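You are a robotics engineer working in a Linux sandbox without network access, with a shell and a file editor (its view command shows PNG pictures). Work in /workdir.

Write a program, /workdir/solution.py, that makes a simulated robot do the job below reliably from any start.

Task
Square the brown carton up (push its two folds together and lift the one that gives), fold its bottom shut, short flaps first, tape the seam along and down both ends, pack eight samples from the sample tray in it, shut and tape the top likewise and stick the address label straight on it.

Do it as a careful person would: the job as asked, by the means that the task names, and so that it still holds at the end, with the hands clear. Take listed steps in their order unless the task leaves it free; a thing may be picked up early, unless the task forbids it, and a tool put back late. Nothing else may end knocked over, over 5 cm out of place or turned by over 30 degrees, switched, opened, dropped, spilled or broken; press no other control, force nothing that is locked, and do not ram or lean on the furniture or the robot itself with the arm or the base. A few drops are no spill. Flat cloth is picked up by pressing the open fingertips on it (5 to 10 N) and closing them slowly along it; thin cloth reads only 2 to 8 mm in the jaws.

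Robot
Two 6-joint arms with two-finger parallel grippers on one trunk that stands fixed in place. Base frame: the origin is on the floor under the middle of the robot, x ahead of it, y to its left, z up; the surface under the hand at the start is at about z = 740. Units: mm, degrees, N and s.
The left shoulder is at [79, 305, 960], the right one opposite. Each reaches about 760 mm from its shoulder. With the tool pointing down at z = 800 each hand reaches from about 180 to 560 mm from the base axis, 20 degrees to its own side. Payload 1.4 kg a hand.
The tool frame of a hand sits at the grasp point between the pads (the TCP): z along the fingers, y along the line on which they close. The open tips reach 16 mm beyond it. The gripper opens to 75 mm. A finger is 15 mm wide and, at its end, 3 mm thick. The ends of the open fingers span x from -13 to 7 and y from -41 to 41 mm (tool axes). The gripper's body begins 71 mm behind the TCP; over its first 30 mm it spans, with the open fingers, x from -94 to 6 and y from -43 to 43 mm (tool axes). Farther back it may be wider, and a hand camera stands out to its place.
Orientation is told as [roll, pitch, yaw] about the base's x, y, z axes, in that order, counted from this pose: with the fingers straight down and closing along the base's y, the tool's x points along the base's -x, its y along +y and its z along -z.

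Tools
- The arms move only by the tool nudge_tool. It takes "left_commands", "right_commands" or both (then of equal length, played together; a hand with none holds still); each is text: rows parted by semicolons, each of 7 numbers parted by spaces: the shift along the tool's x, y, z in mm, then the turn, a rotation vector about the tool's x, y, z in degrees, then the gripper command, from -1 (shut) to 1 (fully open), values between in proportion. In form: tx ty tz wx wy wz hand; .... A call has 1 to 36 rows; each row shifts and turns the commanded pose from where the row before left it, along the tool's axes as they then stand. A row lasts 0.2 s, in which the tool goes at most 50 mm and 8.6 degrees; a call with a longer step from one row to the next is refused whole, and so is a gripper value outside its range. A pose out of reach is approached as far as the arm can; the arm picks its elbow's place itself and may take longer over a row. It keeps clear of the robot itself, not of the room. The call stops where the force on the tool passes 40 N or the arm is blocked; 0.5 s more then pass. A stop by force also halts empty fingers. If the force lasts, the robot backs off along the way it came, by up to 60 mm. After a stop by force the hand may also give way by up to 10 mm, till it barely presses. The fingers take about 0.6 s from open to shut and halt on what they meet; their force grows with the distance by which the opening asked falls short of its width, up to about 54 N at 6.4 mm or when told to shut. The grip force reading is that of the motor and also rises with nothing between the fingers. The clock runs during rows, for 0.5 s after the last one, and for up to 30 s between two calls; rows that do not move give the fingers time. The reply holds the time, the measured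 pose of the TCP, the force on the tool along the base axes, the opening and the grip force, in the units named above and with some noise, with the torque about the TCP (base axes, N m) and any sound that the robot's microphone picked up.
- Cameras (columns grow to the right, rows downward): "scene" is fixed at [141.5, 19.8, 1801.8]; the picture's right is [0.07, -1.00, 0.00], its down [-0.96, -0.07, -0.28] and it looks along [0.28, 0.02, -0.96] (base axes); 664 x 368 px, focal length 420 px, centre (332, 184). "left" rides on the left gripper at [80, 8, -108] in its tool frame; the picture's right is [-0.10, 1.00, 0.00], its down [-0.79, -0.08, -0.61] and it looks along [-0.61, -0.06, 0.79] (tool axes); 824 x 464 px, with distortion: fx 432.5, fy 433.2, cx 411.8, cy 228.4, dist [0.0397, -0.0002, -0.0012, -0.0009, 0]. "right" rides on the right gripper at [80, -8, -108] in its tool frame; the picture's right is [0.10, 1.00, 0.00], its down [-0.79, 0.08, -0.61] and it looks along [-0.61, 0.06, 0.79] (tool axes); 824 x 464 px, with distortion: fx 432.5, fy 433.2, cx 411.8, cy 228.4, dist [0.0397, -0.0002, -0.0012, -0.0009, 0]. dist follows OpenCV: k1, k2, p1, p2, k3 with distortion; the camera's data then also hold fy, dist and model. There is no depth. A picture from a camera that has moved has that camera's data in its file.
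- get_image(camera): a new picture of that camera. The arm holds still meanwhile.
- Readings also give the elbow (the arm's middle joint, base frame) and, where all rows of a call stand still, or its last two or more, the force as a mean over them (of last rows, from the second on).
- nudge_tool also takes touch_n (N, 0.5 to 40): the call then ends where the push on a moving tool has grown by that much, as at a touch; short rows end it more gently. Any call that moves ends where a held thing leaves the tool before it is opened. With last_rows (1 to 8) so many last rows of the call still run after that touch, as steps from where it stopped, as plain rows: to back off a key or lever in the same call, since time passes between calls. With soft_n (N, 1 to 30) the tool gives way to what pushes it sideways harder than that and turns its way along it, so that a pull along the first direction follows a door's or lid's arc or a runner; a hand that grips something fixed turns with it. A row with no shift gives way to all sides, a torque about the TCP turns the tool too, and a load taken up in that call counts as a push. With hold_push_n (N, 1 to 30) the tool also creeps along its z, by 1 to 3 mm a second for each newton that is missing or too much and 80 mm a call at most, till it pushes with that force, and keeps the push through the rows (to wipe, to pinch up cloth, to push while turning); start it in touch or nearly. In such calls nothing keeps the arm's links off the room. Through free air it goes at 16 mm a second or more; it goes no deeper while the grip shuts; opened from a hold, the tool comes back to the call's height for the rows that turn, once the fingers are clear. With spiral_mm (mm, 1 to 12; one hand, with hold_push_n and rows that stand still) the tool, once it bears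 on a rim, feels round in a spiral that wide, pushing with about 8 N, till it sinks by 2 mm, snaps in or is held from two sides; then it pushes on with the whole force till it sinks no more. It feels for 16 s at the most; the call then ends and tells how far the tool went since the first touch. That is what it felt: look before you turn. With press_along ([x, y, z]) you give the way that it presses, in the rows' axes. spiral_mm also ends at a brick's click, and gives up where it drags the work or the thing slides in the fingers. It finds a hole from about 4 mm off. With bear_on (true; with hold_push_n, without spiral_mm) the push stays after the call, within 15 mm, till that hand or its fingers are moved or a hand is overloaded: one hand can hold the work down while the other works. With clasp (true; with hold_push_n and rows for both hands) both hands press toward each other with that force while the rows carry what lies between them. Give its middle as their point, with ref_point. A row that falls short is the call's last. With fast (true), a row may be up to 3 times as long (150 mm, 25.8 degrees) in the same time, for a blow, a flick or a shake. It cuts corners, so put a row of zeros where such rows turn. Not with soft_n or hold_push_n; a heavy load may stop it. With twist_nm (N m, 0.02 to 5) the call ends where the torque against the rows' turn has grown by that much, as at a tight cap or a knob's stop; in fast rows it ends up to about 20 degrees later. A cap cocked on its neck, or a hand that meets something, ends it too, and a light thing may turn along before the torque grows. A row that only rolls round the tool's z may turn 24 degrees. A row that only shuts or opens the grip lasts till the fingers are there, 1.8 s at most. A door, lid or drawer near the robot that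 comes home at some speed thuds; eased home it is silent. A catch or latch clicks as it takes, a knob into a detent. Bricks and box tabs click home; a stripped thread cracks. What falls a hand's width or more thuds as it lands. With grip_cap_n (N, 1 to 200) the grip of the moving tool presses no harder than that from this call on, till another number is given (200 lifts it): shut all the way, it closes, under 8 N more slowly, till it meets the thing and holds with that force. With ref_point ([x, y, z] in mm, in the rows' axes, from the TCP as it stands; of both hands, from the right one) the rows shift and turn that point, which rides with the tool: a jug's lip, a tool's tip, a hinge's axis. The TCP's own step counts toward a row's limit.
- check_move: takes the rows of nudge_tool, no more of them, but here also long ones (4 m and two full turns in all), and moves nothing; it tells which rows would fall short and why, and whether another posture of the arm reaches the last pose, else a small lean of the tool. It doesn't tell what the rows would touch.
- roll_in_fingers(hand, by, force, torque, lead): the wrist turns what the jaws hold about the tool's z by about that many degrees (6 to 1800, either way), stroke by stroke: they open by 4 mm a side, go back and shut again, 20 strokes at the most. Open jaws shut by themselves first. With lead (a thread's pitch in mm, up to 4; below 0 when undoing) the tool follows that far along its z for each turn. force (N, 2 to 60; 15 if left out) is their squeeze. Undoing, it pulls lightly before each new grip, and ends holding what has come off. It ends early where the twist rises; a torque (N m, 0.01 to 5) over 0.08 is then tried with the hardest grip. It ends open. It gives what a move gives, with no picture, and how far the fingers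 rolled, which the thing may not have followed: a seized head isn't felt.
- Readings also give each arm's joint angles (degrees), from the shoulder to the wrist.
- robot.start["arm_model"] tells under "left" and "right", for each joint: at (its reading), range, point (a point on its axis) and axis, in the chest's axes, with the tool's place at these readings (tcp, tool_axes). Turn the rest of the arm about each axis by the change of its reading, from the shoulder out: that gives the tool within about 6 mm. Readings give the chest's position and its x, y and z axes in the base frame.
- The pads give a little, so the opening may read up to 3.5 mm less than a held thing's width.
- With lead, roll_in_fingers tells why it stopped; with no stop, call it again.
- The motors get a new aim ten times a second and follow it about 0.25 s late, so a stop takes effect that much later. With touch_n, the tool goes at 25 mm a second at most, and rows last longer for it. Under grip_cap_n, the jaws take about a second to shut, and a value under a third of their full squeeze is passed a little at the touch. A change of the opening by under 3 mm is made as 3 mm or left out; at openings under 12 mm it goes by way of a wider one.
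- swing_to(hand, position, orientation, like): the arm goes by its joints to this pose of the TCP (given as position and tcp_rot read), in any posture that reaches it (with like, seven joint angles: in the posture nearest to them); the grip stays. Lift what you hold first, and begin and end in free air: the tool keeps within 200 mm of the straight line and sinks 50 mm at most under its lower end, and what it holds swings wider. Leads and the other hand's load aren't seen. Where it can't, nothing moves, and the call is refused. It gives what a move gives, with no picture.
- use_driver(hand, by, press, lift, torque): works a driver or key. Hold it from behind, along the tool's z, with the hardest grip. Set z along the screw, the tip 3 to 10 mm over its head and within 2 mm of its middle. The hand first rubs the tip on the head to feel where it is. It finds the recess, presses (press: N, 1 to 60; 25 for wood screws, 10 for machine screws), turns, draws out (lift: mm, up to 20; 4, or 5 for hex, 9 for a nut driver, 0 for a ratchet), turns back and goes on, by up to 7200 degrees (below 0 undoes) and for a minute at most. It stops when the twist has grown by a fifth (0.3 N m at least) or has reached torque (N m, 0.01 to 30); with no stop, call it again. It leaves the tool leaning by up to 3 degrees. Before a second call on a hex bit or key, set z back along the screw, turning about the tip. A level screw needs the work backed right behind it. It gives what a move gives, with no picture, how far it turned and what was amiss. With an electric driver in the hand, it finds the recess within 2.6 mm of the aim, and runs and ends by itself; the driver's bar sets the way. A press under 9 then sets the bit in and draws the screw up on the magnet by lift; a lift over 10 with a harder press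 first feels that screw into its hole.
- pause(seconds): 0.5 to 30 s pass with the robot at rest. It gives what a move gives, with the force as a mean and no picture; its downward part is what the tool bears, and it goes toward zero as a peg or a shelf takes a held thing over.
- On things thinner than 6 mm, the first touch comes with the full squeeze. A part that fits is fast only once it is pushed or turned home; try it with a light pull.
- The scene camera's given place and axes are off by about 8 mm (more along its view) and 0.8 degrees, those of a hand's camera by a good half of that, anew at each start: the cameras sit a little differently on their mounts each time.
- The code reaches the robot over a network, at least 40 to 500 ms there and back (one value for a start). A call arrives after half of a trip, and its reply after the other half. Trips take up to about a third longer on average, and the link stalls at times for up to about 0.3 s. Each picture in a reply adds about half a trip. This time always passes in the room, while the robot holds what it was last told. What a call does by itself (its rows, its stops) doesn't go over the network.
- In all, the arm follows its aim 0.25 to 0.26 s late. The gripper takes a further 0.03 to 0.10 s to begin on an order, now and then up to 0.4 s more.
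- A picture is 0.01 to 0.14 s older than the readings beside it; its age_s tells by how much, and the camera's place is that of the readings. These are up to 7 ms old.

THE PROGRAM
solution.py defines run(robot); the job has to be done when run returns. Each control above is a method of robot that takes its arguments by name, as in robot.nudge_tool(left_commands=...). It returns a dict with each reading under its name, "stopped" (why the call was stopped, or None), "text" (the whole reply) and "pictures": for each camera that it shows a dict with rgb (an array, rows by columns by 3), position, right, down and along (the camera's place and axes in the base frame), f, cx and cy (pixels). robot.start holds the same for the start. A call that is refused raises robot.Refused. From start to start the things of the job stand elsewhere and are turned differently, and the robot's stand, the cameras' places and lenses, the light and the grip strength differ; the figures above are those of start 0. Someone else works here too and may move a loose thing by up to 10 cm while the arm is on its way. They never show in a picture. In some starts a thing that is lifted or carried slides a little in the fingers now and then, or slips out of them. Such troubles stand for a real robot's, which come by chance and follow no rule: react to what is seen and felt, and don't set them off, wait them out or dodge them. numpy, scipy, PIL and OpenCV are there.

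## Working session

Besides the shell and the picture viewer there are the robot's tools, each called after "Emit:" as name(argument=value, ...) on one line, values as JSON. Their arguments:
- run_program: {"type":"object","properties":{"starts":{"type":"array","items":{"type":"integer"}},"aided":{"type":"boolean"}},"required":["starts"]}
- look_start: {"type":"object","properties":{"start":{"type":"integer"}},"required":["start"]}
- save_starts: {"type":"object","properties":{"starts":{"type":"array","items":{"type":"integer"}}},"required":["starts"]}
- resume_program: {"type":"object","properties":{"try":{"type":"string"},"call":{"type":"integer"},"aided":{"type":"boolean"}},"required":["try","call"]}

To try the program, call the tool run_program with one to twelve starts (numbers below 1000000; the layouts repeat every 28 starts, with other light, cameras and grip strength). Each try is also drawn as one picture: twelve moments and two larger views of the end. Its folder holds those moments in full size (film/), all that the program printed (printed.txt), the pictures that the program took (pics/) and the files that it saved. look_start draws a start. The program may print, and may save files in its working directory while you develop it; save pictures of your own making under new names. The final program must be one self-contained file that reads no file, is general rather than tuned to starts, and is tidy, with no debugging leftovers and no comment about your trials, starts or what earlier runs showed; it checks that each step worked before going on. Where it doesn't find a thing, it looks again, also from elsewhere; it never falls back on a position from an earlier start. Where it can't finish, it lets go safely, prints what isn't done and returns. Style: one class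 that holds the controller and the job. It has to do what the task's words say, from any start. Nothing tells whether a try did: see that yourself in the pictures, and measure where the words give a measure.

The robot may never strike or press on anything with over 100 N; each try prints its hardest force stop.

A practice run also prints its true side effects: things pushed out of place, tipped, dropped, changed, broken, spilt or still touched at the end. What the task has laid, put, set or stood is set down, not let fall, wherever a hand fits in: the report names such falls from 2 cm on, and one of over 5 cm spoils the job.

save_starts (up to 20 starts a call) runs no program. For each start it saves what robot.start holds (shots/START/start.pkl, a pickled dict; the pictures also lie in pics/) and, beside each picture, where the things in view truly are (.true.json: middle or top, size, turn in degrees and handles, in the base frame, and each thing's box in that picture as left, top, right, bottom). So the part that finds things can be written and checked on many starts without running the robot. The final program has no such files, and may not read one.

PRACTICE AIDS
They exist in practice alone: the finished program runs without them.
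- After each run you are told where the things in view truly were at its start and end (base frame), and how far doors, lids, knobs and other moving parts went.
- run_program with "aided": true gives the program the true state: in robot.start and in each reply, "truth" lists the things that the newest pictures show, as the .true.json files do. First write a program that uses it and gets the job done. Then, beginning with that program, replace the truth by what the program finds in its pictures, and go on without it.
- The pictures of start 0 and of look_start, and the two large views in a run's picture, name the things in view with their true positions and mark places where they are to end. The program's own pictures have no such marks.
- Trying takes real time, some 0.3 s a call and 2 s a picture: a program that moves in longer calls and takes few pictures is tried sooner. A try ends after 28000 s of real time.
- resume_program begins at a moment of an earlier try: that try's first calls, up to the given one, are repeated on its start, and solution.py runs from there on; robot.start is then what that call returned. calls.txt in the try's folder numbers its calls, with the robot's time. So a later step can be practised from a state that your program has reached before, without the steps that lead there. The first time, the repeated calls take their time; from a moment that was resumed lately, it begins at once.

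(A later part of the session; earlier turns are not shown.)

```bash
cd /workdir && wc -l src/* && cat src/a_math.py src/b_shapes.py src/c_vision.py
```

```text
  167 src/a_math.py
   98 src/b_shapes.py
  202 src/c_vision.py
  214 src/d_ctl.py
  162 src/e_see.py
  120 src/f_square.py
   85 src/g_shut.py
   96 src/h_tape.py
   70 src/i_pack.py
   51 src/y_run.py
 1265 total
"""Squares, tapes, packs and labels a carton with two arms. Units: mm, degrees, N and s."""
from contextlib import contextmanager, suppress
from functools import partial
from itertools import combinations, product
from types import SimpleNamespace as Record

import cv2
import numpy as np
from scipy.optimize import least_squares

HANDS = ('left', 'right')
CAMERAS = (*HANDS, 'scene')
SIDE = {'left': 1, 'right': -1}
BASE = {hand: np.array([60, 300 * SIDE[hand], 960.0]) for hand in HANDS}
X, Y, Z = np.eye(3)
NONE = np.zeros(3)

# The arms: joint ranges, link lengths and weights (N), stiffness of the motors (N m/rad),
# and the give (degrees per N m) and play (degrees) of the gears, which the readings leave out.
LOW = np.array([-148, -88, 42, -87, 3, -117.0])
HIGH = np.array([173, 118, 162, 87, 177, 117.0])
UPPER, FORE, CRANK = 264.0, np.hypot(245, 60), np.degrees(np.arctan2(60, 245))
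WEIGHTS = np.array([0, 11.8, 8.8, 4.4, 3.4, 6.9])
STIFFNESS = np.array([300, 300, 300, 14, 12.5, 12])
GIVE = np.array([0, 0.045, 0.045, 0.42, 0.5, 0])
PLAY = np.array([0, 0, 0, 0.15, 0.16, 0])
DOWN = np.diag([-1.0, 1.0, -1.0])
WRIST = np.array([-44, 0, -166.3])
TIP = np.array([0, 0, 16.0])


def vec(*parts):
    return np.array(parts, float)


def norm(v):
    return np.linalg.norm(v, axis=-1)


def unit(v):
    return v / (norm(v)[..., None] + 1e-12)


def sin(a):
    return np.sin(np.radians(a))


def cos(a):
    return np.cos(np.radians(a))


def bearing(v):
    return np.degrees(np.arctan2(v[1], v[0]))


def wrap(a, period=360):
    return (a + period / 2) % period - period / 2


def rx(a):
    return np.array([[1, 0, 0], [0, cos(a), -sin(a)], [0, sin(a), cos(a)]])


def ry(a):
    return np.array([[cos(a), 0, sin(a)], [0, 1, 0], [-sin(a), 0, cos(a)]])


def rz(a):
    return np.array([[cos(a), -sin(a), 0], [sin(a), cos(a), 0], [0, 0, 1]])


def rotation(turn):
    return cv2.Rodrigues(np.radians(np.asarray(turn, float)))[0]


def turn_of(R):
    return np.degrees(cv2.Rodrigues(R)[0].ravel())


def chain(hand, q):
    """The TCP, the tool's axes, and a point on and the direction of each joint's axis."""
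    side = SIDE[hand]
    swing = rz(-side * q[0])
    shoulder = BASE[hand] + 20 * swing[:, 0]
    elbow = shoulder + swing @ ry(q[1]) @ vec(0, 0, UPPER)
    cuff = elbow + swing @ ry(q[1] + q[2] - 90) @ vec(245, 0, 60)
    bent = swing @ ry(q[1] + q[2] + q[3] - 180)
    wrist = cuff - 74 * bent[:, 2]
    R = bent @ rx(side * (q[4] - 90)) @ rz(side * q[5]) @ DOWN
    points = np.array([BASE[hand], shoulder, elbow, cuff, wrist, wrist])
    axes = np.array([-side * Z, *[swing[:, 1]] * 3, side * bent[:, 0], -side * R[:, 2]])
    return wrist - R @ WRIST, R, points, axes


def solve(hand, p, R):
    """The joint angles for a pose of the TCP, whatever their ranges."""
    side = SIDE[hand]
    wrist = p + R @ WRIST - BASE[hand]
    M = rz(-bearing(wrist)) @ R @ DOWN
    pitch = bearing((M[2, 2], M[0, 2]))
    out, up = norm(wrist[:2]) - 20 + 74 * sin(pitch), wrist[2] + 74 * cos(pitch)
    bend = np.degrees(np.arccos(np.clip((out ** 2 + up ** 2 - UPPER ** 2 - FORE ** 2) / (2 * UPPER * FORE), -1, 1)))
    lean = bearing((up, out)) - bearing((UPPER + FORE * cos(bend), FORE * sin(bend)))
    return vec(-side * bearing(wrist), lean, bend + CRANK, pitch + 180 - lean - bend - CRANK,
               90 - side * np.degrees(np.arcsin(np.clip(M[1, 2], -1, 1))), side * bearing((M[1, 1], M[1, 0])))


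def sag(hand, q):
    """How far the arm's weight turns each joint beyond its reading."""
    _, R, points, axes = chain(hand, q)
    middles = np.vstack([(points[:3] + points[1:4]) / 2, points[4] + 40 * SIDE[hand] * axes[4], points[4],
                         points[4] + 70 * R[:, 2]])
    torque = np.array([axes[j] @ np.cross(WEIGHTS[j:] @ (middles[j:] - points[j]), -Z) for j in range(6)]) / 1000
    return GIVE * torque + PLAY * np.tanh(torque / 0.05)


def place(hand, q, errors):
    """Where the tool truly is at the readings q, for an arm with these errors (see ERROR_SIZES)."""
    p, R, points, _ = chain(hand, q + sag(hand, q) + errors[:6])
    tilt = rotation([*errors[9:11], 0])
    return points[0] + errors[6:9] + tilt @ (p - points[0]), tilt @ R


def pose(point, R, grip=None, at=TIP, force=NONE):
    """A goal: the tool's point `at` lies at `point` and pushes there with `force`; `grip` is the opening."""
    return Record(p=point - R @ at, R=R, grip=grip, at=at, force=force)


def shifted(goal, shift=NONE, back=0, grip=None):
    """The same goal without its force, moved by `shift` and drawn back along the fingers."""
    return pose(goal.p + shift + goal.R @ (goal.at - back * Z), goal.R, goal.grip if grip is None else grip, goal.at)


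def between(a, b, t):
    start, end = a.p + a.R @ b.at, b.p + b.R @ b.at
    return pose(start + t * (end - start), a.R @ rotation(t * turn_of(a.R.T @ b.R)), b.grip, b.at,
                a.force + t * (b.force - a.force))


def shares(count):
    """Even steps up to 1, at least `count` of them."""
    return np.linspace(0, 1, int(count) + 2)[1:]


def row(hand, a, b):
    """The shift and turn along the tool's axes from one set of joint angles to another."""
    (p, R, _, _), (next_p, next_R, _, _) = chain(hand, a), chain(hand, b)
    return np.r_[R.T @ (next_p - p), turn_of(R.T @ next_R)]


def inward(hand, lean):
    """A hand that points down and toward the other one, with its camera on the outside."""
    return rx(-SIDE[hand] * lean) @ rz(-90 * SIDE[hand]) @ DOWN


def outward(hand, point):
    """The heading of a point as seen from an arm's base."""
    return bearing(point - BASE[hand])


def expect(fine, trouble):
    if not fine:
        raise RuntimeError(trouble)


def altered(record, **changes):
    return Record(**{**vars(record), **changes})


def block(*spans):
    return np.array(list(product(*spans)), float)


def drum(x, y, radius, heights):
    return np.array([[x + radius * cos(a), y + radius * sin(a), z] for a in range(0, 360, 15) for z in heights])


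def hand_bodies(opening):
    """Two fingers, the gripper's body, its motor and the camera, as convex bodies in the tool's frame."""
    finger = np.vstack([block((-6, 6), (0, 3), (16,)), block((-44, 7), (0, 16), (-42,)),
                        block((-92, 7), (0, 21), (-58, -71))]) + opening / 2 * Y
    return [finger, finger * vec(1, -1, 1), block((-94, 6), (-43, 43), (-71, -101)),
            block((-73, -15), (-29, 29), (-101, -195)), block((72, 104), (-24, 24), (-103, -135))]


def crowding(goal):
    """How far the hand's camera would come too near to the robot's trunk."""
    camera = goal.p + hand_bodies(0)[-1] @ goal.R.T
    return max(0, np.minimum(180 - camera[:, 0], 876 - camera[:, 2]).max())


TABLE, SAMPLE_TOP, LABEL_HEIGHT, GUN_HEIGHT = 740.0, 791.0, 820.0, 774.0
# The carton: half its inner length and width, half its height between the long flaps' creases, a flap, the board.
LONG, WIDE, TALL, FLAP, BOARD = 110.0, 75.0, 56.5, 75.0, 3.5
# The tape gun as it lies, from its middle, with x toward its roller.
HANDLE, ROLLER, GUN_GRIP = vec(-55, -17, 0), vec(140, -50, 0), ry(-15) @ DOWN
# Where the fingers pinch a long flap: its side, the place along it and above its crease, and their slope.
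RIGHT_FLAP, LEFT_FLAP = Record(side=-1, along=-82, up=36, slope=60), Record(side=1, along=-87, up=40, slope=72)
MID_FLAP, BENT_FLAP = Record(side=-1, along=0, up=42, slope=15), Record(side=-1, along=-84, up=40, slope=55)
# How the hands clasp the carton to tip it: the point on its left side, the tool's point that bears there (the heels
# of the fingers or their tips), the hand's lean, opening and push, and the x at which the carton is set down.
HEELS = vec(-92, 0, -58)
ONTO_TOP = Record(point=vec(-39, LONG + BOARD, 50), at=HEELS, lean=38, grip=12, force=16, x=410)
ONTO_END = Record(point=vec(-64, WIDE + BOARD, 26), at=HEELS, lean=38, grip=12, force=16, x=465)
ONTO_BOTTOM = Record(point=vec(-36, WIDE + BOARD, 0), at=vec(-5, 0, 16), lean=47, grip=50, force=7.5, x=419)
# Where samples go, three on each short flap and two between them: the side of the seam, the fingers' tilt as they
# grip, enter and end, and the rank by distance of the sample that suits this tilt.
END_SLOTS = [Record(side=side, tilt=40, enter=36, end=42, rank=-1) for side in (-1, 1)]
END_SLOTS.append(Record(side=0, tilt=19, enter=11, end=22, rank=2))
MID_SLOTS = [Record(side=side, tilt=0, enter=0, end=0, rank=0) for side in (-1, 1)]


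def laid(bodies, x, y, z, heading):
    return [vec(x, y, z) + body @ rz(heading).T for body in bodies]


def cap_shape(x, y, heading=0):
    return laid([drum(0, 0, 22.6, (-9.5, 0))], x, y, SAMPLE_TOP, heading)


def label_shape(x, y, heading, z=LABEL_HEIGHT):
    return laid([block((-57, 57), (-38, 38), (0,))], x, y, z, heading)


def gun_shape(x, y, heading):
    """The gun's red parts: its handle and the hub of its roll."""
    return laid([block((-151, -26), (-27.5, -6.5), (-15, 15)), drum(36, 9, 37.3, (25,))], x, y, GUN_HEIGHT, heading)


def boards(corner, upper, lower):
    """The carton about its middle, x along its length. Its flaps' angles go: right, far end, left, near end."""
    corners = block((-1, 1), (-1, 1))[[0, 2, 3, 1]] @ [LONG * X, WIDE * rz(corner) @ X]
    parts = []
    for k, ends in enumerate(np.stack([corners, np.roll(corners, -1, 0)], 1)):
        along = unit(ends[1] - ends[0])
        out = np.cross(along, Z)
        middle, half = ends.mean(0) + BOARD / 2 * out, norm(ends[1] - ends[0]) / 2
        parts.append(middle + block((-half, half), (-BOARD / 2, BOARD / 2), (-TALL, TALL)) @ [along, out, Z])
        for up, angle in ((Z, upper[k]), (-Z, lower[k])):
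            axes = [along, cos(angle) * out + sin(angle) * up, cos(angle) * up - sin(angle) * out]
            parts.append(middle + (TALL - k % 2 * BOARD) * up
                         + block((2 - half, half - 2), (-BOARD / 2, BOARD / 2), (0, FLAP)) @ axes)
    return parts


def carton_shape(carton):
    """The carton as it rests on the table: on its lower 'flaps', on a long 'side' or on an 'end'."""
    attitude = {'flaps': np.eye(3), 'side': rx(90), 'end': ry(90) @ rz(90 - carton.corner)}[carton.on]
    parts = np.array(boards(carton.corner, carton.upper, carton.lower)) @ attitude.T
    return laid(parts, *carton.middle[:2], TABLE - parts[..., 2].min(), carton.heading)


def on_flap(carton, hold, grip, down=0):
    M = rz(carton.heading)
    flap = M @ rx(hold.side * carton.upper[1 + hold.side])
    crease = carton.middle + M @ (vec(hold.along, 0, TALL - down) + hold.side * WIDE * rz(carton.corner) @ X)
    return pose(crease + flap @ vec(0, hold.side * BOARD / 2, hold.up), flap @ ry(-hold.slope) @ DOWN, grip)


def flat_carton(x, y, heading):
    return Record(middle=vec(x, y, TABLE), heading=heading, corner=2, on='side', upper=np.zeros(4), lower=np.zeros(4))


def flat_shape(x, y, heading):
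    return carton_shape(flat_carton(x, y, heading))


# Usual size of an arm's errors: joint zeros, shift and tilt of its base, shift and turn of its camera, zoom (%).
ERROR_SIZES = vec(1.2, 0.8, 0.8, 2.5, 2.5, 2.5, 10, 10, 5, 0.6, 0.6, 4, 4, 10, 0.4, 0.4, 0.4, 0.3)


def project(view, points):
    seen = (points - view.centre) @ view.axes @ view.lens.T
    return seen[..., :2] / np.maximum(seen[..., 2:], 5)


def matches(views):
    """Spots that two views share, as rows of: the two views' numbers, the pixel in one, the pixel in the other."""
    sift, found, rows = cv2.SIFT_create(600, contrastThreshold=0.015), {}, []
    for number, view in enumerate(views):
        spots, looks = sift.detectAndCompute(cv2.cvtColor(view.rgb, cv2.COLOR_RGB2GRAY), np.uint8(view.free))
        if len(spots) > 1:
            found[number] = np.array([point.pt for point in spots]) - 0.25, np.sqrt(looks / looks.sum(1, keepdims=True))
    for a, b in combinations(found, 2):
        unlike = 1 - found[a][1] @ found[b][1].T
        best, two = unlike.argmin(1), np.partition(unlike, 1, axis=1)
        sure = (unlike.argmin(0)[best] == np.arange(len(best))) & (two[:, 0] < 0.6 * two[:, 1])
        rows += [(a, b, *found[a][0][i], *found[b][0][best[i]]) for i in np.flatnonzero(sure)]
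    return np.array(rows)


def misses(views, rows):
    """By how many pixels the two lines of sight of each match pass each other."""
    a, b = rows[:, :2].T.astype(int)
    centres = np.array([view.centre for view in views])
    casts = np.array([view.axes @ np.linalg.inv(view.lens) for view in views])
    one, other = (unit(np.einsum('nij,nj->ni', casts[k], np.insert(pixels, 2, 1, axis=1)))
                  for k, pixels in ((a, rows[:, 2:4]), (b, rows[:, 4:])))
    first, second = np.cross(centres[a] - centres[b], one), np.cross(centres[a] - centres[b], other)
    return views[0].lens[0, 0] * (first * other).sum(1) / np.hypot(norm(first), norm(second))


def camera_axes(shot):
    return np.column_stack([shot['right'], shot['down'], shot['along']])


def cover(view, bodies, shrink=1):
    """The pixels that convex bodies cover, in a picture `shrink` times smaller."""
    mask = np.zeros(view.rgb[::shrink, ::shrink].shape[:2], np.uint8)
    for body in bodies:
        corners = np.clip(project(view, body), -5000, 5000) * 8 / shrink
        cv2.fillConvexPoly(mask, cv2.convexHull(np.int32(corners.round())), 1, shift=3)
    return mask


def shade(view, colour):
    """A picture that is above zero where the view has this colour."""
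    if colour not in view.shades:
        r, g, b = cv2.split(cv2.GaussianBlur(np.float32(view.rgb * view.balance), (0, 0), 0.8))
        red = np.minimum(0.75 * r - 2 * g + b, r - 1.3 * b) - 3
        view.shades[colour] = {'red': red, 'card': np.minimum(r - 1.55 * b - 3, -red), 'green': g / (r + 1),
                               'white': np.minimum(g - 150, b - 0.75 * r),
                               'tray': np.minimum(1.1 * b - r, 140 - g)}[colour]
    return view.shades[colour]


def pick(picture, pixels):
    """A picture's values at an array of pixels, zero outside it."""
    pixels = np.float32(pixels)
    return cv2.remap(np.float32(picture), pixels.reshape(len(pixels), -1, 2), None,
                     cv2.INTER_LINEAR).reshape(pixels.shape[:-1])


def share(views, colour, points):
    """For each point, the share of the views of it that show this colour there."""
    seen, hits = 1e-6, 0
    for view in views:
        pixels = project(view, points)
        weight = pick(view.free, pixels) * unit(points - view.centre)[..., 2] ** 2
        seen, hits = seen + weight, hits + weight * (pick(shade(view, colour), pixels) > 0)
    return hits / seen


CELL = 4
PLAN = np.stack(np.meshgrid(np.arange(100, 780, CELL), np.arange(-720, 720, CELL), 0.0, indexing='ij'), -1)[:, :, 0]


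def search(views, colour, shape, headings, count):
    """The places and headings at which a shape best matches a plan of its colour."""
    plan = np.float32(share(views, colour, PLAN + Z * np.mean([body[:, 2].max() for body in shape(0, 0, 0)])))
    scores = []
    for heading in headings:
        inside = np.zeros((131, 131), np.uint8)
        for body in shape(0, 0, heading):
            cv2.fillConvexPoly(inside, cv2.convexHull(np.int32(np.round(body[:, 1::-1] / CELL + 65))), 1)
        around = cv2.dilate(inside, np.ones((9, 9), np.uint8)) - inside
        scores.append(cv2.filter2D(plan, -1, inside / inside.sum() - around / around.sum(),
                                   borderType=cv2.BORDER_CONSTANT))
    scores = np.array(scores)
    for _ in range(count):
        k, i, j = np.unravel_index(scores.argmax(), scores.shape)
        if scores[k, i, j] > 0.2:
            yield np.r_[PLAN[i, j, :2], headings[k]]
        scores[:, norm(PLAN - PLAN[i, j]) < 40] = -1


def outline(view, bodies, colour, reach):
    """Points along the outline of some bodies, each with the nearest end of their colour across it."""
    corners = np.vstack(bodies)
    pixels, edges, first = project(view, corners), [], 0
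    if np.min((corners - view.centre) @ view.axes[:, 2]) < 20:
        return None
    for body in bodies:
        hull = first + cv2.convexHull(np.float32(pixels[first:first + len(body)]), returnPoints=False)[:, 0]
        for a, b in zip(hull, np.roll(hull, 1)):
            count = min(int(norm(pixels[a] - pixels[b]) / 10) + 1, 30)
            edges += [(a, b, (k + 0.5) / count) for k in range(count)]
        first += len(body)
    a, b, t = map(np.array, zip(*edges))
    spots = project(view, corners[a] + t[:, None] * (corners[b] - corners[a]))
    out = unit(pixels[b] - pixels[a]) @ [[0, 1], [-1, 0]]
    shown = (pick(view.free, spots) == 1) & (pick(cover(view, bodies), spots + 3 * out) == 0)
    steps = np.arange(-reach, reach + 1)
    lines = spots[:, None] + steps[:, None] * out[:, None]
    values = pick(shade(view, colour), lines)
    ends = (values[:, :-1] > 0) & (values[:, 1:] <= 0) & (pick(view.free, lines)[:, 1:] == 1)
    kept = np.flatnonzero(shown & ends.any(1))
    k = np.where(ends, abs(steps[:-1] + 0.5), np.inf).argmin(1)[kept]
    found = lines[kept, k] + (values[kept, k] / (values[kept, k] - values[kept, k + 1]))[:, None] * out[kept]
    return Record(view=view, a=a[kept], b=b[kept], t=t[kept, None], out=out[kept], found=found, shown=shown.sum())


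def outlines(views, bodies, colour, reach):
    return [rim for rim in (outline(view, bodies, colour, reach) for view in views) if rim and rim.shown]


def gaps(rims, bodies):
    """By how many pixels the bodies' outlines lie beyond the ones found."""
    corners = np.vstack(bodies)
    return np.concatenate([[]] + [
        ((project(rim.view, corners[rim.a] + rim.t * (corners[rim.b] - corners[rim.a])) - rim.found) * rim.out).sum(1)
        for rim in rims])


def improve(fault, x, scale):
    """One step of a robust fit; x counts in usual sizes from a first guess."""
    miss = fault(x)
    slopes = np.array([fault(x + 0.01 * change) - miss for change in np.eye(len(x))]) / 0.01
    weighted = slopes * 0.2 / (scale + miss ** 2 / scale) ** 2
    return x - np.linalg.solve(weighted @ slopes.T + np.eye(len(x)), weighted @ miss + x)


def fit(views, colour, shape, guess, spread, reach=30):
    """The numbers at which a shape best fits its colour's outline, and the share of the outline that agrees."""
    x = np.zeros(len(guess))
    for width in np.geomspace(reach, 4, 7).astype(int):
        rims = outlines(views, shape(*guess + x * spread), colour, width)
        x = improve(lambda y: gaps(rims, shape(*guess + y * spread)), x, width / 2)
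    agreed = np.sum(abs(gaps(rims, shape(*guess + x * spread))) < 3)
    return guess + x * spread, agreed / max(sum(rim.shown for rim in rims), 15)


def fit_carton(views, carton, offset, turn):
    def posed(x, y, heading, corner, *upper):
        return altered(carton, middle=vec(x, y, 0), heading=heading, corner=corner, upper=vec(*upper))
    guess = np.r_[(carton.middle + offset)[:2], carton.heading + turn, carton.corner, carton.upper]
    spread = vec(40, 40, 15, 10 * (carton.corner > 2 and carton.lower[0] == 0), *[12 * (carton.on == 'flaps')] * 4)
    numbers, agreed = fit(views, 'card', lambda *numbers: carton_shape(posed(*numbers)), guess, spread, 40)
    return altered(posed(*numbers), middle=np.mean(carton_shape(posed(*numbers))[::3], axis=(0, 1))), agreed


THINGS = {'carton': ('card', flat_shape, range(-150, -29, 5)), 'gun': ('red', gun_shape, range(-60, 61, 6)),
          'label': ('white', label_shape, range(-30, 31, 10)), 'sample': ('red', cap_shape, [0])}


def spot(views, name, tries=4):
    """Where things of one kind lie, as x, y and heading, the best fit first."""
    colour, shape, headings = THINGS[name]
    fits = [fit(views, colour, shape, guess, vec(10, 10, 5), 16)
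            for guess in search(views, colour, shape, headings, tries)]
    found = []
    for numbers, agreed in sorted(fits, key=lambda result: -result[1]):
        if agreed > 0.4 and all(norm(numbers[:2] - other[:2]) > 35 for other in found):
            found.append(numbers)
    return found


def tray_under(views, point):
    """Points along the rim of the tray that lies under a point."""
    plan = share(views, 'tray', PLAN + (TABLE + 8) * Z) + share(views, 'red', PLAN + SAMPLE_TOP * Z)
    patches = cv2.findContours(cv2.morphologyEx(np.uint8(plan > 0.5), cv2.MORPH_OPEN, np.ones((3, 3))),
                               cv2.RETR_EXTERNAL, cv2.CHAIN_APPROX_SIMPLE)[0]
    patch = max(map(cv2.convexHull, patches),
                key=lambda hull: cv2.pointPolygonTest(hull, (point[1::-1] - PLAN[0, 0, 1::-1]) / CELL, True))
    corners = cv2.boxPoints(cv2.minAreaRect(patch))[:, ::-1] * CELL + PLAN[0, 0, :2]
    return np.linspace(corners, np.roll(corners, 1, 0), 40).reshape(-1, 2)


def tape_depth(views, point, normal, across):
    """How much less green a point of the carton shows than the card on either side, in the clearest view of it."""
    patch, depths = block(range(-8, 9, 2), range(-4, 5, 2)) @ [across, np.cross(normal, across)], []
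    for view in views:
        pixels = project(view, point + np.outer((-44, 44, -8, 8), across)[:, None] + patch)
        if view.camera in HANDS and unit(view.centre - point) @ normal > 0.2 and pick(view.free, pixels).all():
            green = pick(shade(view, 'green'), pixels)
            depths.append(1 - green[2:].sum() / green[:2].sum())
    return max(depths, default=np.nan)
```

```bash
cd /workdir && cat src/d_ctl.py src/e_see.py
```

```text
HOME = vec(0, 5, 95, 70, 90, 0)
SURVEY = np.array([
    (5, 25, 60, 70, 120, -100), (25, 40, 70, 65, 95, -95), (30, -5, 145, 40, 145, -90), (45, 0, 140, -5, 130, -95),
    (15, 0, 135, -55, 30, -85), (15, 25, 130, -45, 140, 85), (-25, 10, 105, 10, 35, -35), (10, 30, 85, 30, 35, -65),
    (30, 0, 120, 50, 40, -5), (-25, 0, 140, 10, 35, 45), (10, 35, 100, 10, 25, 105), (10, 45, 80, 55, 20, 95),
    (-25, 0, 110, 80, 40, 110), (40, 5, 105, 75, 95, 70), (25, 30, 80, 65, 125, 75), (25, 30, 70, 40, 105, 40)], float)


class Packer:
    """The controller and the job. A step that cannot be done raises RuntimeError."""

    def __init__(self, robot):
        self.robot = robot
        self.reply = robot.start
        self.heard = ''
        self.errors = {camera: np.zeros(len(ERROR_SIZES)) for camera in CAMERAS}
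        self.sent = {hand: solve(hand, *self.reading(hand)) for hand in HANDS}
        self.goal = {hand: self.posture(hand, self.sent[hand], 75) for hand in HANDS}
        self.grip = dict.fromkeys(HANDS, 75)
        self.load = dict.fromkeys(HANDS)
        self.balance = {camera: np.ones(3) for camera in CAMERAS}
        self.carton = self.seen = self.things = self.trays = None
        self.tries = 0
        self.mounts = {'scene': (robot.start['pictures']['scene']['position'],
                                 camera_axes(robot.start['pictures']['scene']))}
        for hand in HANDS:
            (p, R), shot = self.reading(hand), robot.start['pictures'][hand]
            self.mounts[hand] = R.T @ (shot['position'] - p), R.T @ camera_axes(shot)

    # Moving the arms

    def reading(self, hand):
        roll, pitch, yaw = self.reply[hand + '_tcp_rot']
        return vec(*self.reply[hand + '_position']), rz(yaw) @ ry(pitch) @ rx(roll) @ DOWN

    def where(self, hand, at=TIP):
        """The true place of a point of the tool, and the tool's axes."""
        q = solve(hand, *self.reading(hand))
        p, R = place(hand, q + GIVE * STIFFNESS * np.radians(q - self.sent[hand]), self.errors[hand])
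        return p + R @ at, R

    def lag(self, hand):
        """How far the tool is from its goal. A goal with a force is met only where something bears that force."""
        goal = self.goal[hand]
        return self.where(hand, goal.at)[0] - goal.p - goal.R @ goal.at

    def opening(self, hand):
        return self.reply[hand + '_grip_width']

    def posture(self, hand, q, grip=None):
        p, R = place(hand, q, self.errors[hand])
        return pose(p + R @ TIP, R, grip)

    def joints(self, hand, goal):
        """The readings that put the tool at a goal. Beyond a joint's range, its place counts for more than its turn."""
        errors, base = self.errors[hand], BASE[hand]
        tilt = rotation([*errors[9:11], 0])
        q = solve(hand, base + tilt.T @ (goal.p - base - errors[6:9]), tilt.T @ goal.R) - errors[:6]
        q -= sag(hand, q)
        if np.all((LOW < q) & (q < HIGH)):
            return q

        def fault(angles):
            p, R = place(hand, angles, errors)
            return np.r_[3 * (p - goal.p + (R - goal.R) @ goal.at), turn_of(R @ goal.R.T)]
        return least_squares(fault, np.clip(q, LOW + 1, HIGH - 1), bounds=(LOW, HIGH), ftol=1e-3, max_nfev=15).x

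    def command(self, hand, goal):
        """The angles to ask of the soft joints, so that they reach a goal under its force and the hand's load."""
        q = self.joints(hand, goal)
        p, R, points, axes = chain(hand, q)
        moments = np.cross(p + R @ goal.at - points, goal.force)
        if self.load[hand]:
            moments += np.cross(p + R @ self.load[hand].middle - points, self.load[hand].weight * Z)
        return np.clip(q + (axes * moments).sum(1) / 1000 * (np.degrees(1 / STIFFNESS) + GIVE), LOW - 1, HIGH + 1)

    def note(self, reply):
        self.reply = reply
        self.heard += ' '.join(line for line in reply['text'].splitlines() if line.startswith('heard'))

    def wait(self, seconds):
        self.note(self.robot.pause(seconds=seconds))

    def anchor(self, hand, q):
        """Go to a posture by an absolute move, so that the pose from which the rows count is known."""
        p, R, _, _ = chain(hand, q)
        M = R @ DOWN
        angles = [bearing((M[2, 2], M[2, 1])), -np.degrees(np.arcsin(M[2, 0])), bearing(M[:, 0])]
        self.note(self.robot.swing_to(hand=hand, position=p.tolist(), orientation=vec(*angles).tolist(),
                                      like=np.insert(q, 2, 0).tolist()))
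        self.sent[hand], self.goal[hand] = q, self.posture(hand, q)

    def play(self, paths, **options):
        """Play a list of goals for each hand, a row or more for each goal."""
        rows = {hand: [] for hand in paths}
        for k in range(max(map(len, paths.values()))):
            ends, count = {}, 0
            for hand, path in paths.items():
                goal = self.goal[hand] = path[min(k, len(path) - 1)]
                self.grip[hand] = self.grip[hand] if goal.grip is None else goal.grip
                ends[hand] = self.command(hand, goal)
                step = row(hand, self.sent[hand], ends[hand])
                count = max(count, norm(step[:3]) / 42, norm(step[3:]) / 7.5)
            for hand, end in ends.items():
                angles = np.linspace(self.sent[hand], end, int(count) + 2)
                rows[hand] += [' '.join(f'{v:.4f}' for v in (*row(hand, a, b), self.grip[hand] / 37.5 - 1))
                               for a, b in zip(angles, angles[1:])]
                self.sent[hand] = end
        for k in range(0, max(map(len, rows.values())), 36):
            self.note(self.robot.nudge_tool(**{hand + '_commands': ';'.join(rows[hand][k:k + 36]) for hand in rows},
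                                            **options))
            trouble = self.reply['stopped'] or ' '.join(key for key in self.reply if 'out of reach' in key)
            if trouble:
                for hand in paths:
                    self.sent[hand] = solve(hand, *self.reading(hand))
                    self.goal[hand] = self.posture(hand, self.sent[hand])
                raise RuntimeError(trouble)

    def move(self, step=20, turn=6, cap=None, **goals):
        """Go straight through each hand's goal or list of goals, by at most `step` mm and `turn` degrees a row."""
        lists = {hand: [self.goal[hand]] + (way if isinstance(way, list) else [way]) for hand, way in goals.items()}
        paths = {hand: [] for hand in goals}
        for k in range(1, min(map(len, lists.values()))):
            legs = {hand: way[k - 1:k + 1] for hand, way in lists.items()}
            count = max(max(norm(b.p - a.p + (b.R - a.R) @ b.at) / step, norm(turn_of(a.R.T @ b.R)) / turn,
                            norm(b.force - a.force) / 3) for a, b in legs.values())
            for hand, (a, b) in legs.items():
                paths[hand] += [between(a, b, t) for t in shares(count)]
        self.play(paths, **({'grip_cap_n': cap} if cap else {}))

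    def jaws(self, hand, opening, cap=None):
        """Set the jaws where the hand stands; tells how far open they stay."""
        self.move(cap=cap, **{hand: [altered(self.goal[hand], grip=opening)] * 4})
        return self.opening(hand)

    def both(self, goal, stations, **options):
        """Move both hands through goal(hand, *station) for each station."""
        self.move(**{hand: [goal(hand, *station) for station in stations] for hand in HANDS}, **options)

    def lack(self, hand, goal):
        """How far the hand and its load would have to rise to be clear of all that is on the table."""
        points = np.vstack(hand_bodies(self.grip[hand]) + ([self.load[hand].points] if self.load[hand] else []))
        points = goal.p + points @ goal.R.T
        heights = LABEL_HEIGHT + 15
        if self.carton:
            axes = rz(self.carton.heading)
            corners, local = np.vstack(carton_shape(self.carton)) @ axes, points @ axes
            away = norm((local - np.clip(local, corners.min(0), corners.max(0)))[:, :2])
            heights = np.maximum(heights, corners[:, 2].max() + 18 - 8 * np.maximum(away - 22, 0))
        return max(0, np.max(heights - points[:, 2]))

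    def travel(self, **goals):
        """Swing the hands to goals in free air, over whatever is in the way."""
        ends = {hand: (self.joints(hand, self.goal[hand]), self.joints(hand, goal)) for hand, goal in goals.items()}
        count = int(max(abs(b - a).max() for a, b in ends.values()) / 5) + 3
        paths = {}
        for hand, goal in goals.items():
            way = [self.posture(hand, q) for q in np.linspace(*ends[hand], count)]
            lack = np.array([self.lack(hand, station) for station in way])
            lack = np.max([lack, np.r_[lack[1:], 0], np.r_[0, lack[:-1]]], axis=0)
            lift = np.minimum(np.maximum.accumulate(lack), np.maximum.accumulate(lack[::-1])[::-1])
            paths[hand] = [shifted(station, rise * Z, grip=goal.grip if k else None)
                           for k, (station, rise) in enumerate(zip(way, lift))] + [way[-1]]
        self.move(step=40, turn=7, **paths)

    def park(self, *hands):
        self.travel(**{hand: self.posture(hand, HOME) for hand in hands})

    def lift_off(self, hand):
        self.move(step=10, **{hand: [shifted(self.goal[hand]), shifted(self.goal[hand], 30 * Z)]})

    def let_go(self, hand, opening, back):
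        self.jaws(hand, opening)
        self.move(step=12, **{hand: shifted(self.goal[hand], back=back)})

    def take(self, hand, load):
        """Grip a thing from above, if it still lies where it was seen, and lift it."""
        self.travel(**{hand: shifted(load.home, 70 * Z)})
        seen, agreed = fit([self.look(hand)], *THINGS[load.name][:2], load.place, vec(10, 10, 5))
        expect(agreed > 0.4 and norm(seen - load.place) < 7, f'the {load.name} is not where it was')
        self.move(step=12, **{hand: load.home})
        expect(abs(self.jaws(hand, 0, load.squeeze) - load.width) < 5, f'the fingers missed the {load.name}')
        self.load[hand] = load
        self.move(step=15, **{hand: shifted(load.home, load.lift * Z, grip=0)})
        self.check_hold(hand)

    def holds(self, hand):
        return self.load[hand] and self.opening(hand) > self.load[hand].width - 5

    def check_hold(self, hand):
        expect(self.holds(hand), f'the {self.load[hand].name} slipped out of the fingers')

    def put_back(self, hand):
        home = self.load[hand].home
        self.travel(**{hand: shifted(home, self.load[hand].lift * Z, grip=0)})
        self.move(**{hand: shifted(home, 25 * Z, grip=0)})
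        self.move(step=5, **{hand: shifted(home, -Z, grip=0)})
        self.load[hand] = None
        self.move(**{hand: shifted(home, -Z, grip=0)})
        self.let_go(hand, home.grip - 8, 90)

    def back_off(self):
        """Stop pushing, lift both hands off the work, and put back what they carry."""
        self.load = {hand: self.load[hand] if self.holds(hand) else None for hand in HANDS}
        self.move(**{hand: [shifted(self.goal[hand], grip=0 if self.load[hand] else min(self.opening(hand) + 8, 75))] * 4
                     for hand in HANDS})
        for hand in HANDS:
            self.park(hand)
            self.anchor(hand, HOME)
        for hand in HANDS:
            if self.load[hand] and self.load[hand].home:
                self.put_back(hand)

    # Seeing

    def look(self, camera):
        shot = self.robot.get_image(camera=camera)['pictures'][camera]
        lens = np.array([[shot['f'], 0, shot['cx'] - 0.5], [0, shot.get('fy', shot['f']), shot['cy'] - 0.5], [0, 0, 1]])
        rgb = np.ascontiguousarray(shot['rgb'], np.uint8)
        rgb, inside = (cv2.undistort(picture, lens, vec(*shot.get('dist', [0] * 5)))
                       for picture in (rgb, np.full(rgb.shape[:2], 255, np.uint8)))
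        view = Record(camera=camera, rgb=rgb, given_lens=lens, balance=self.balance[camera], shades={})
        if camera in HANDS:
            shift, turn = self.mounts[camera]
            R = camera_axes(shot) @ turn.T
            view.q = solve(camera, shot['position'] - R @ shift, R)
        self.seat(view)
        parts = [part for hand in HANDS for part in self.arm_shape(hand)[:3 if hand == camera else None]]
        hidden = cover(view, [part for part in parts if np.mean((part - view.centre) @ view.axes[:, 2]) > 30])
        view.free = cv2.dilate(hidden | (inside < 255), np.ones((11, 11), np.uint8)) == 0
        return view

    def arm_shape(self, hand):
        p, R = self.where(hand, NONE)
        joints = chain(hand, solve(hand, p, R))[2]
        return ([p + body @ R.T for body in hand_bodies(self.opening(hand))]
                + [np.vstack([end + block(*[(-30, 30)] * 3) for end in joints[k:k + 2]]) for k in (1, 2, 3)])

    def seat(self, view):
        """Set the true place of a view's camera from the errors found."""
        errors, (shift, turn) = self.errors[view.camera], self.mounts[view.camera]
        p, R = place(view.camera, view.q, errors) if view.camera in HANDS else (errors[6:9], rotation(errors[:3]))
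        view.centre = p + (R if view.camera in HANDS else np.eye(3)) @ (shift + turn @ errors[11:14])
        view.axes = R @ turn @ rotation(errors[14:17])
        view.lens = view.given_lens * vec(1 + errors[17] / 100, 1 + errors[17] / 100, 1)

    def vantage(self, hand, target, distance, slope, around=0):
        """A goal from which the hand's camera looks down at a target, which shows above the open fingers."""
        slope = max(slope, np.degrees(np.arccos(min(1, (norm((target - BASE[hand])[:2]) - 110) / distance))))
        R = rz(outward(hand, target) - SIDE[hand] * around) @ ry(slope - 66) @ DOWN
        return pose(target, R, 0 if self.load[hand] else 75, self.mounts[hand][0] + distance * ry(-24) @ Z)

    def survey(self):
        """Look over the table from many postures, to find the robot's own errors and the things of the job."""
        views = []
        for hand in HANDS:
            self.anchor(hand, HOME)
        for last, q in zip([HOME, *SURVEY], [*SURVEY, HOME]):
            self.play({hand: [self.posture(hand, last + t * (q - last)) for t in shares(abs(q - last).max() / 6)]
                       for hand in HANDS})
            views += [self.look(hand) for hand in HANDS]
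        views.append(self.look('scene'))
        self.calibrate(views, [], (30, 15, 8, 4, 2, 1, 0.6, 0.6))
        self.balance_colours(views)
        for looks in (((75, -25), (70, 30)), ((60, 0), (80, 50)), ((55, -40), (65, 15))):
            found = self.find_things(views)
            targets = {'left': np.mean(found['sample'] or [vec(450, 350, 0)], axis=0),
                       'right': np.mean(found['label'] + found['gun'] or [vec(450, -350, 0)], axis=0)}
            for slope, around in looks:
                self.travel(**{hand: self.vantage(hand, vec(*targets[hand][:2], SAMPLE_TOP), 300, slope, around)
                               for hand in HANDS})
                views += [self.look(hand) for hand in HANDS]
            for scales in ((4, 2, 1), (2, 1, 0.6)):
                found = self.find_things(views)
                self.calibrate(views, [(name, numbers) for name in found for numbers in found[name]], scales)
            found = self.find_things(views)
            if all(found.values()) and len(found['sample']) >= 8:
                break
        else:
            raise RuntimeError('I do not find the carton, the tape gun, the label and eight samples')
        self.things, gun = found, found['gun'][0]
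        self.carton = self.seen = flat_carton(*found['carton'][0])
        self.trays = {'left': tray_under(views, np.mean(found['sample'], axis=0)),
                      'right': np.vstack([tray_under(views, gun), gun[:2] + block(range(-150, 151, 10), (-72, 72))])}

    def find_things(self, views):
        """The flat carton, the gun, the label on its feeder and the samples that are not packed yet."""
        found = {'carton': [] if self.carton else spot(views, 'carton')[:1]}
        for name in ('gun', 'label'):
            found[name] = [place for place in spot(views, name) if self.by_tray('right', place)][:1]
        found['sample'] = [cap for cap in spot(views, 'sample', 14) if self.by_tray('left', cap) and not self.packed(cap)
                           and all(norm(cap[:2] - gun[:2]) > 170 for gun in found['gun'])][:8]
        return found

    def by_tray(self, hand, place):
        return not self.trays or norm(self.trays[hand] - place[:2]).min() < 160

    def packed(self, cap):
        return self.carton and np.all(abs((cap - self.carton.middle) @ rz(self.carton.heading))[:2] < (LONG, WIDE))

    def look_around(self):
        """Find the carton and the loose things anew, from other places at each try."""
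        self.find_carton()
        views = []
        for far, slope in ((270, 85), (380, 76), (490, 65), (590, 54)):
            targets = {hand: BASE[hand][:2] + far * unit(self.trays[hand].mean(0) - BASE[hand][:2]) for hand in HANDS}
            self.travel(**{hand: self.vantage(hand, vec(*targets[hand], SAMPLE_TOP), 320, slope, 20 * sin(120 * self.tries))
                           for hand in HANDS})
            views += [self.look(hand) for hand in HANDS]
        self.things = self.find_things(views)

    def thing(self, name, rank=0):
        """Where a thing lies; of several, the one of this rank by distance from the left arm."""
        found = sorted(self.things[name], key=lambda place: norm((place - BASE['left'])[:2]))
        expect(found, f'I find no {name}')
        return found[min(rank, len(found) - 1)]

    def calibrate(self, views, things, scales):
        """Find the errors of the arms and cameras at which the views agree with each other and with known shapes."""
        rows, count = matches(views), len(CAMERAS) * len(ERROR_SIZES)

        def shapes(x):
            return [THINGS[name][1](*numbers + 10 * change)
                    for (name, numbers), change in zip(things, x[count:].reshape(-1, 3))]

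        def fault(x):
            self.errors = dict(zip(CAMERAS, x[:count].reshape(len(CAMERAS), -1) * ERROR_SIZES))
            for view in views:
                self.seat(view)
            return np.concatenate([misses(views, near)] + [gaps(*pair) / 2 for pair in zip(rims, shapes(x))])
        x = np.r_[np.ravel([self.errors[camera] / ERROR_SIZES for camera in CAMERAS]), np.zeros(3 * len(things))]
        for scale in scales:
            near = rows[abs(misses(views, rows)) < 4 * scale]
            rims = [outlines(views, bodies, THINGS[name][0], int(2 + 4 * scale))
                    for (name, _), bodies in zip(things, shapes(x))]
            x = improve(fault, x, scale)
            fault(x)
        self.goal = {hand: self.posture(hand, self.sent[hand]) for hand in HANDS}

    def balance_colours(self, views):
        """Scale each camera's colours so that the carton, the brownest wide thing before the robot, looks alike."""
        points = block(range(260, 580, 10), range(-200, 200, 10), (TABLE,))
        for camera, balance in self.balance.items():
            colours = np.vstack([
                np.column_stack([pick(plane, project(view, points)) for plane in cv2.split(view.rgb)])
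                [pick(view.free, project(view, points)) == 1] for view in views if view.camera == camera])
            colours = colours[(colours[:, 0] > 90) & (colours[:, 0] < 1.55 * colours[:, 1])]
            colours /= colours[:, :1]
            brown = np.median(colours[colours[:, 2] < np.percentile(colours[:, 2], 30)], axis=0)
            balance[:] = vec(1, 0.78, 0.51) / brown

    def view_carton(self, slope=42, around=10):
        middle = np.vstack(carton_shape(self.carton)).mean(0)
        self.travel(**{hand: self.vantage(hand, middle + 30 * SIDE[hand] * Y, 380, slope, around) for hand in HANDS})
        return [self.look(camera) for camera in CAMERAS]

    def find_carton(self, **changes):
        """See whether the carton is as expected or still as last seen, and where; if neither, look from elsewhere."""
        hoped = self.carton = altered(self.carton, **changes)
        guesses = [hoped, altered(self.seen, middle=hoped.middle), altered(hoped, upper=self.seen.upper)]
        offsets = [NONE] + [rz(a) @ X * far for far in (45, 95) for a in range(0, 360, 45)]
        for slope, around in ((42, 10), (48, 35), (36, -10)):
            views, best = self.view_carton(slope, around), 0.55
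            for turn, offset in product((0, 35, -35), offsets):
                for guess in guesses:
                    carton, agreed = fit_carton(views, guess, offset, turn)
                    if agreed > best + 0.04:
                        found, best = carton, agreed
                if best > 0.75 - abs(turn) / 350:
                    break
            if best > 0.55:
                self.carton = self.seen = found
                return views
        raise RuntimeError('the carton does not show as it should')
```

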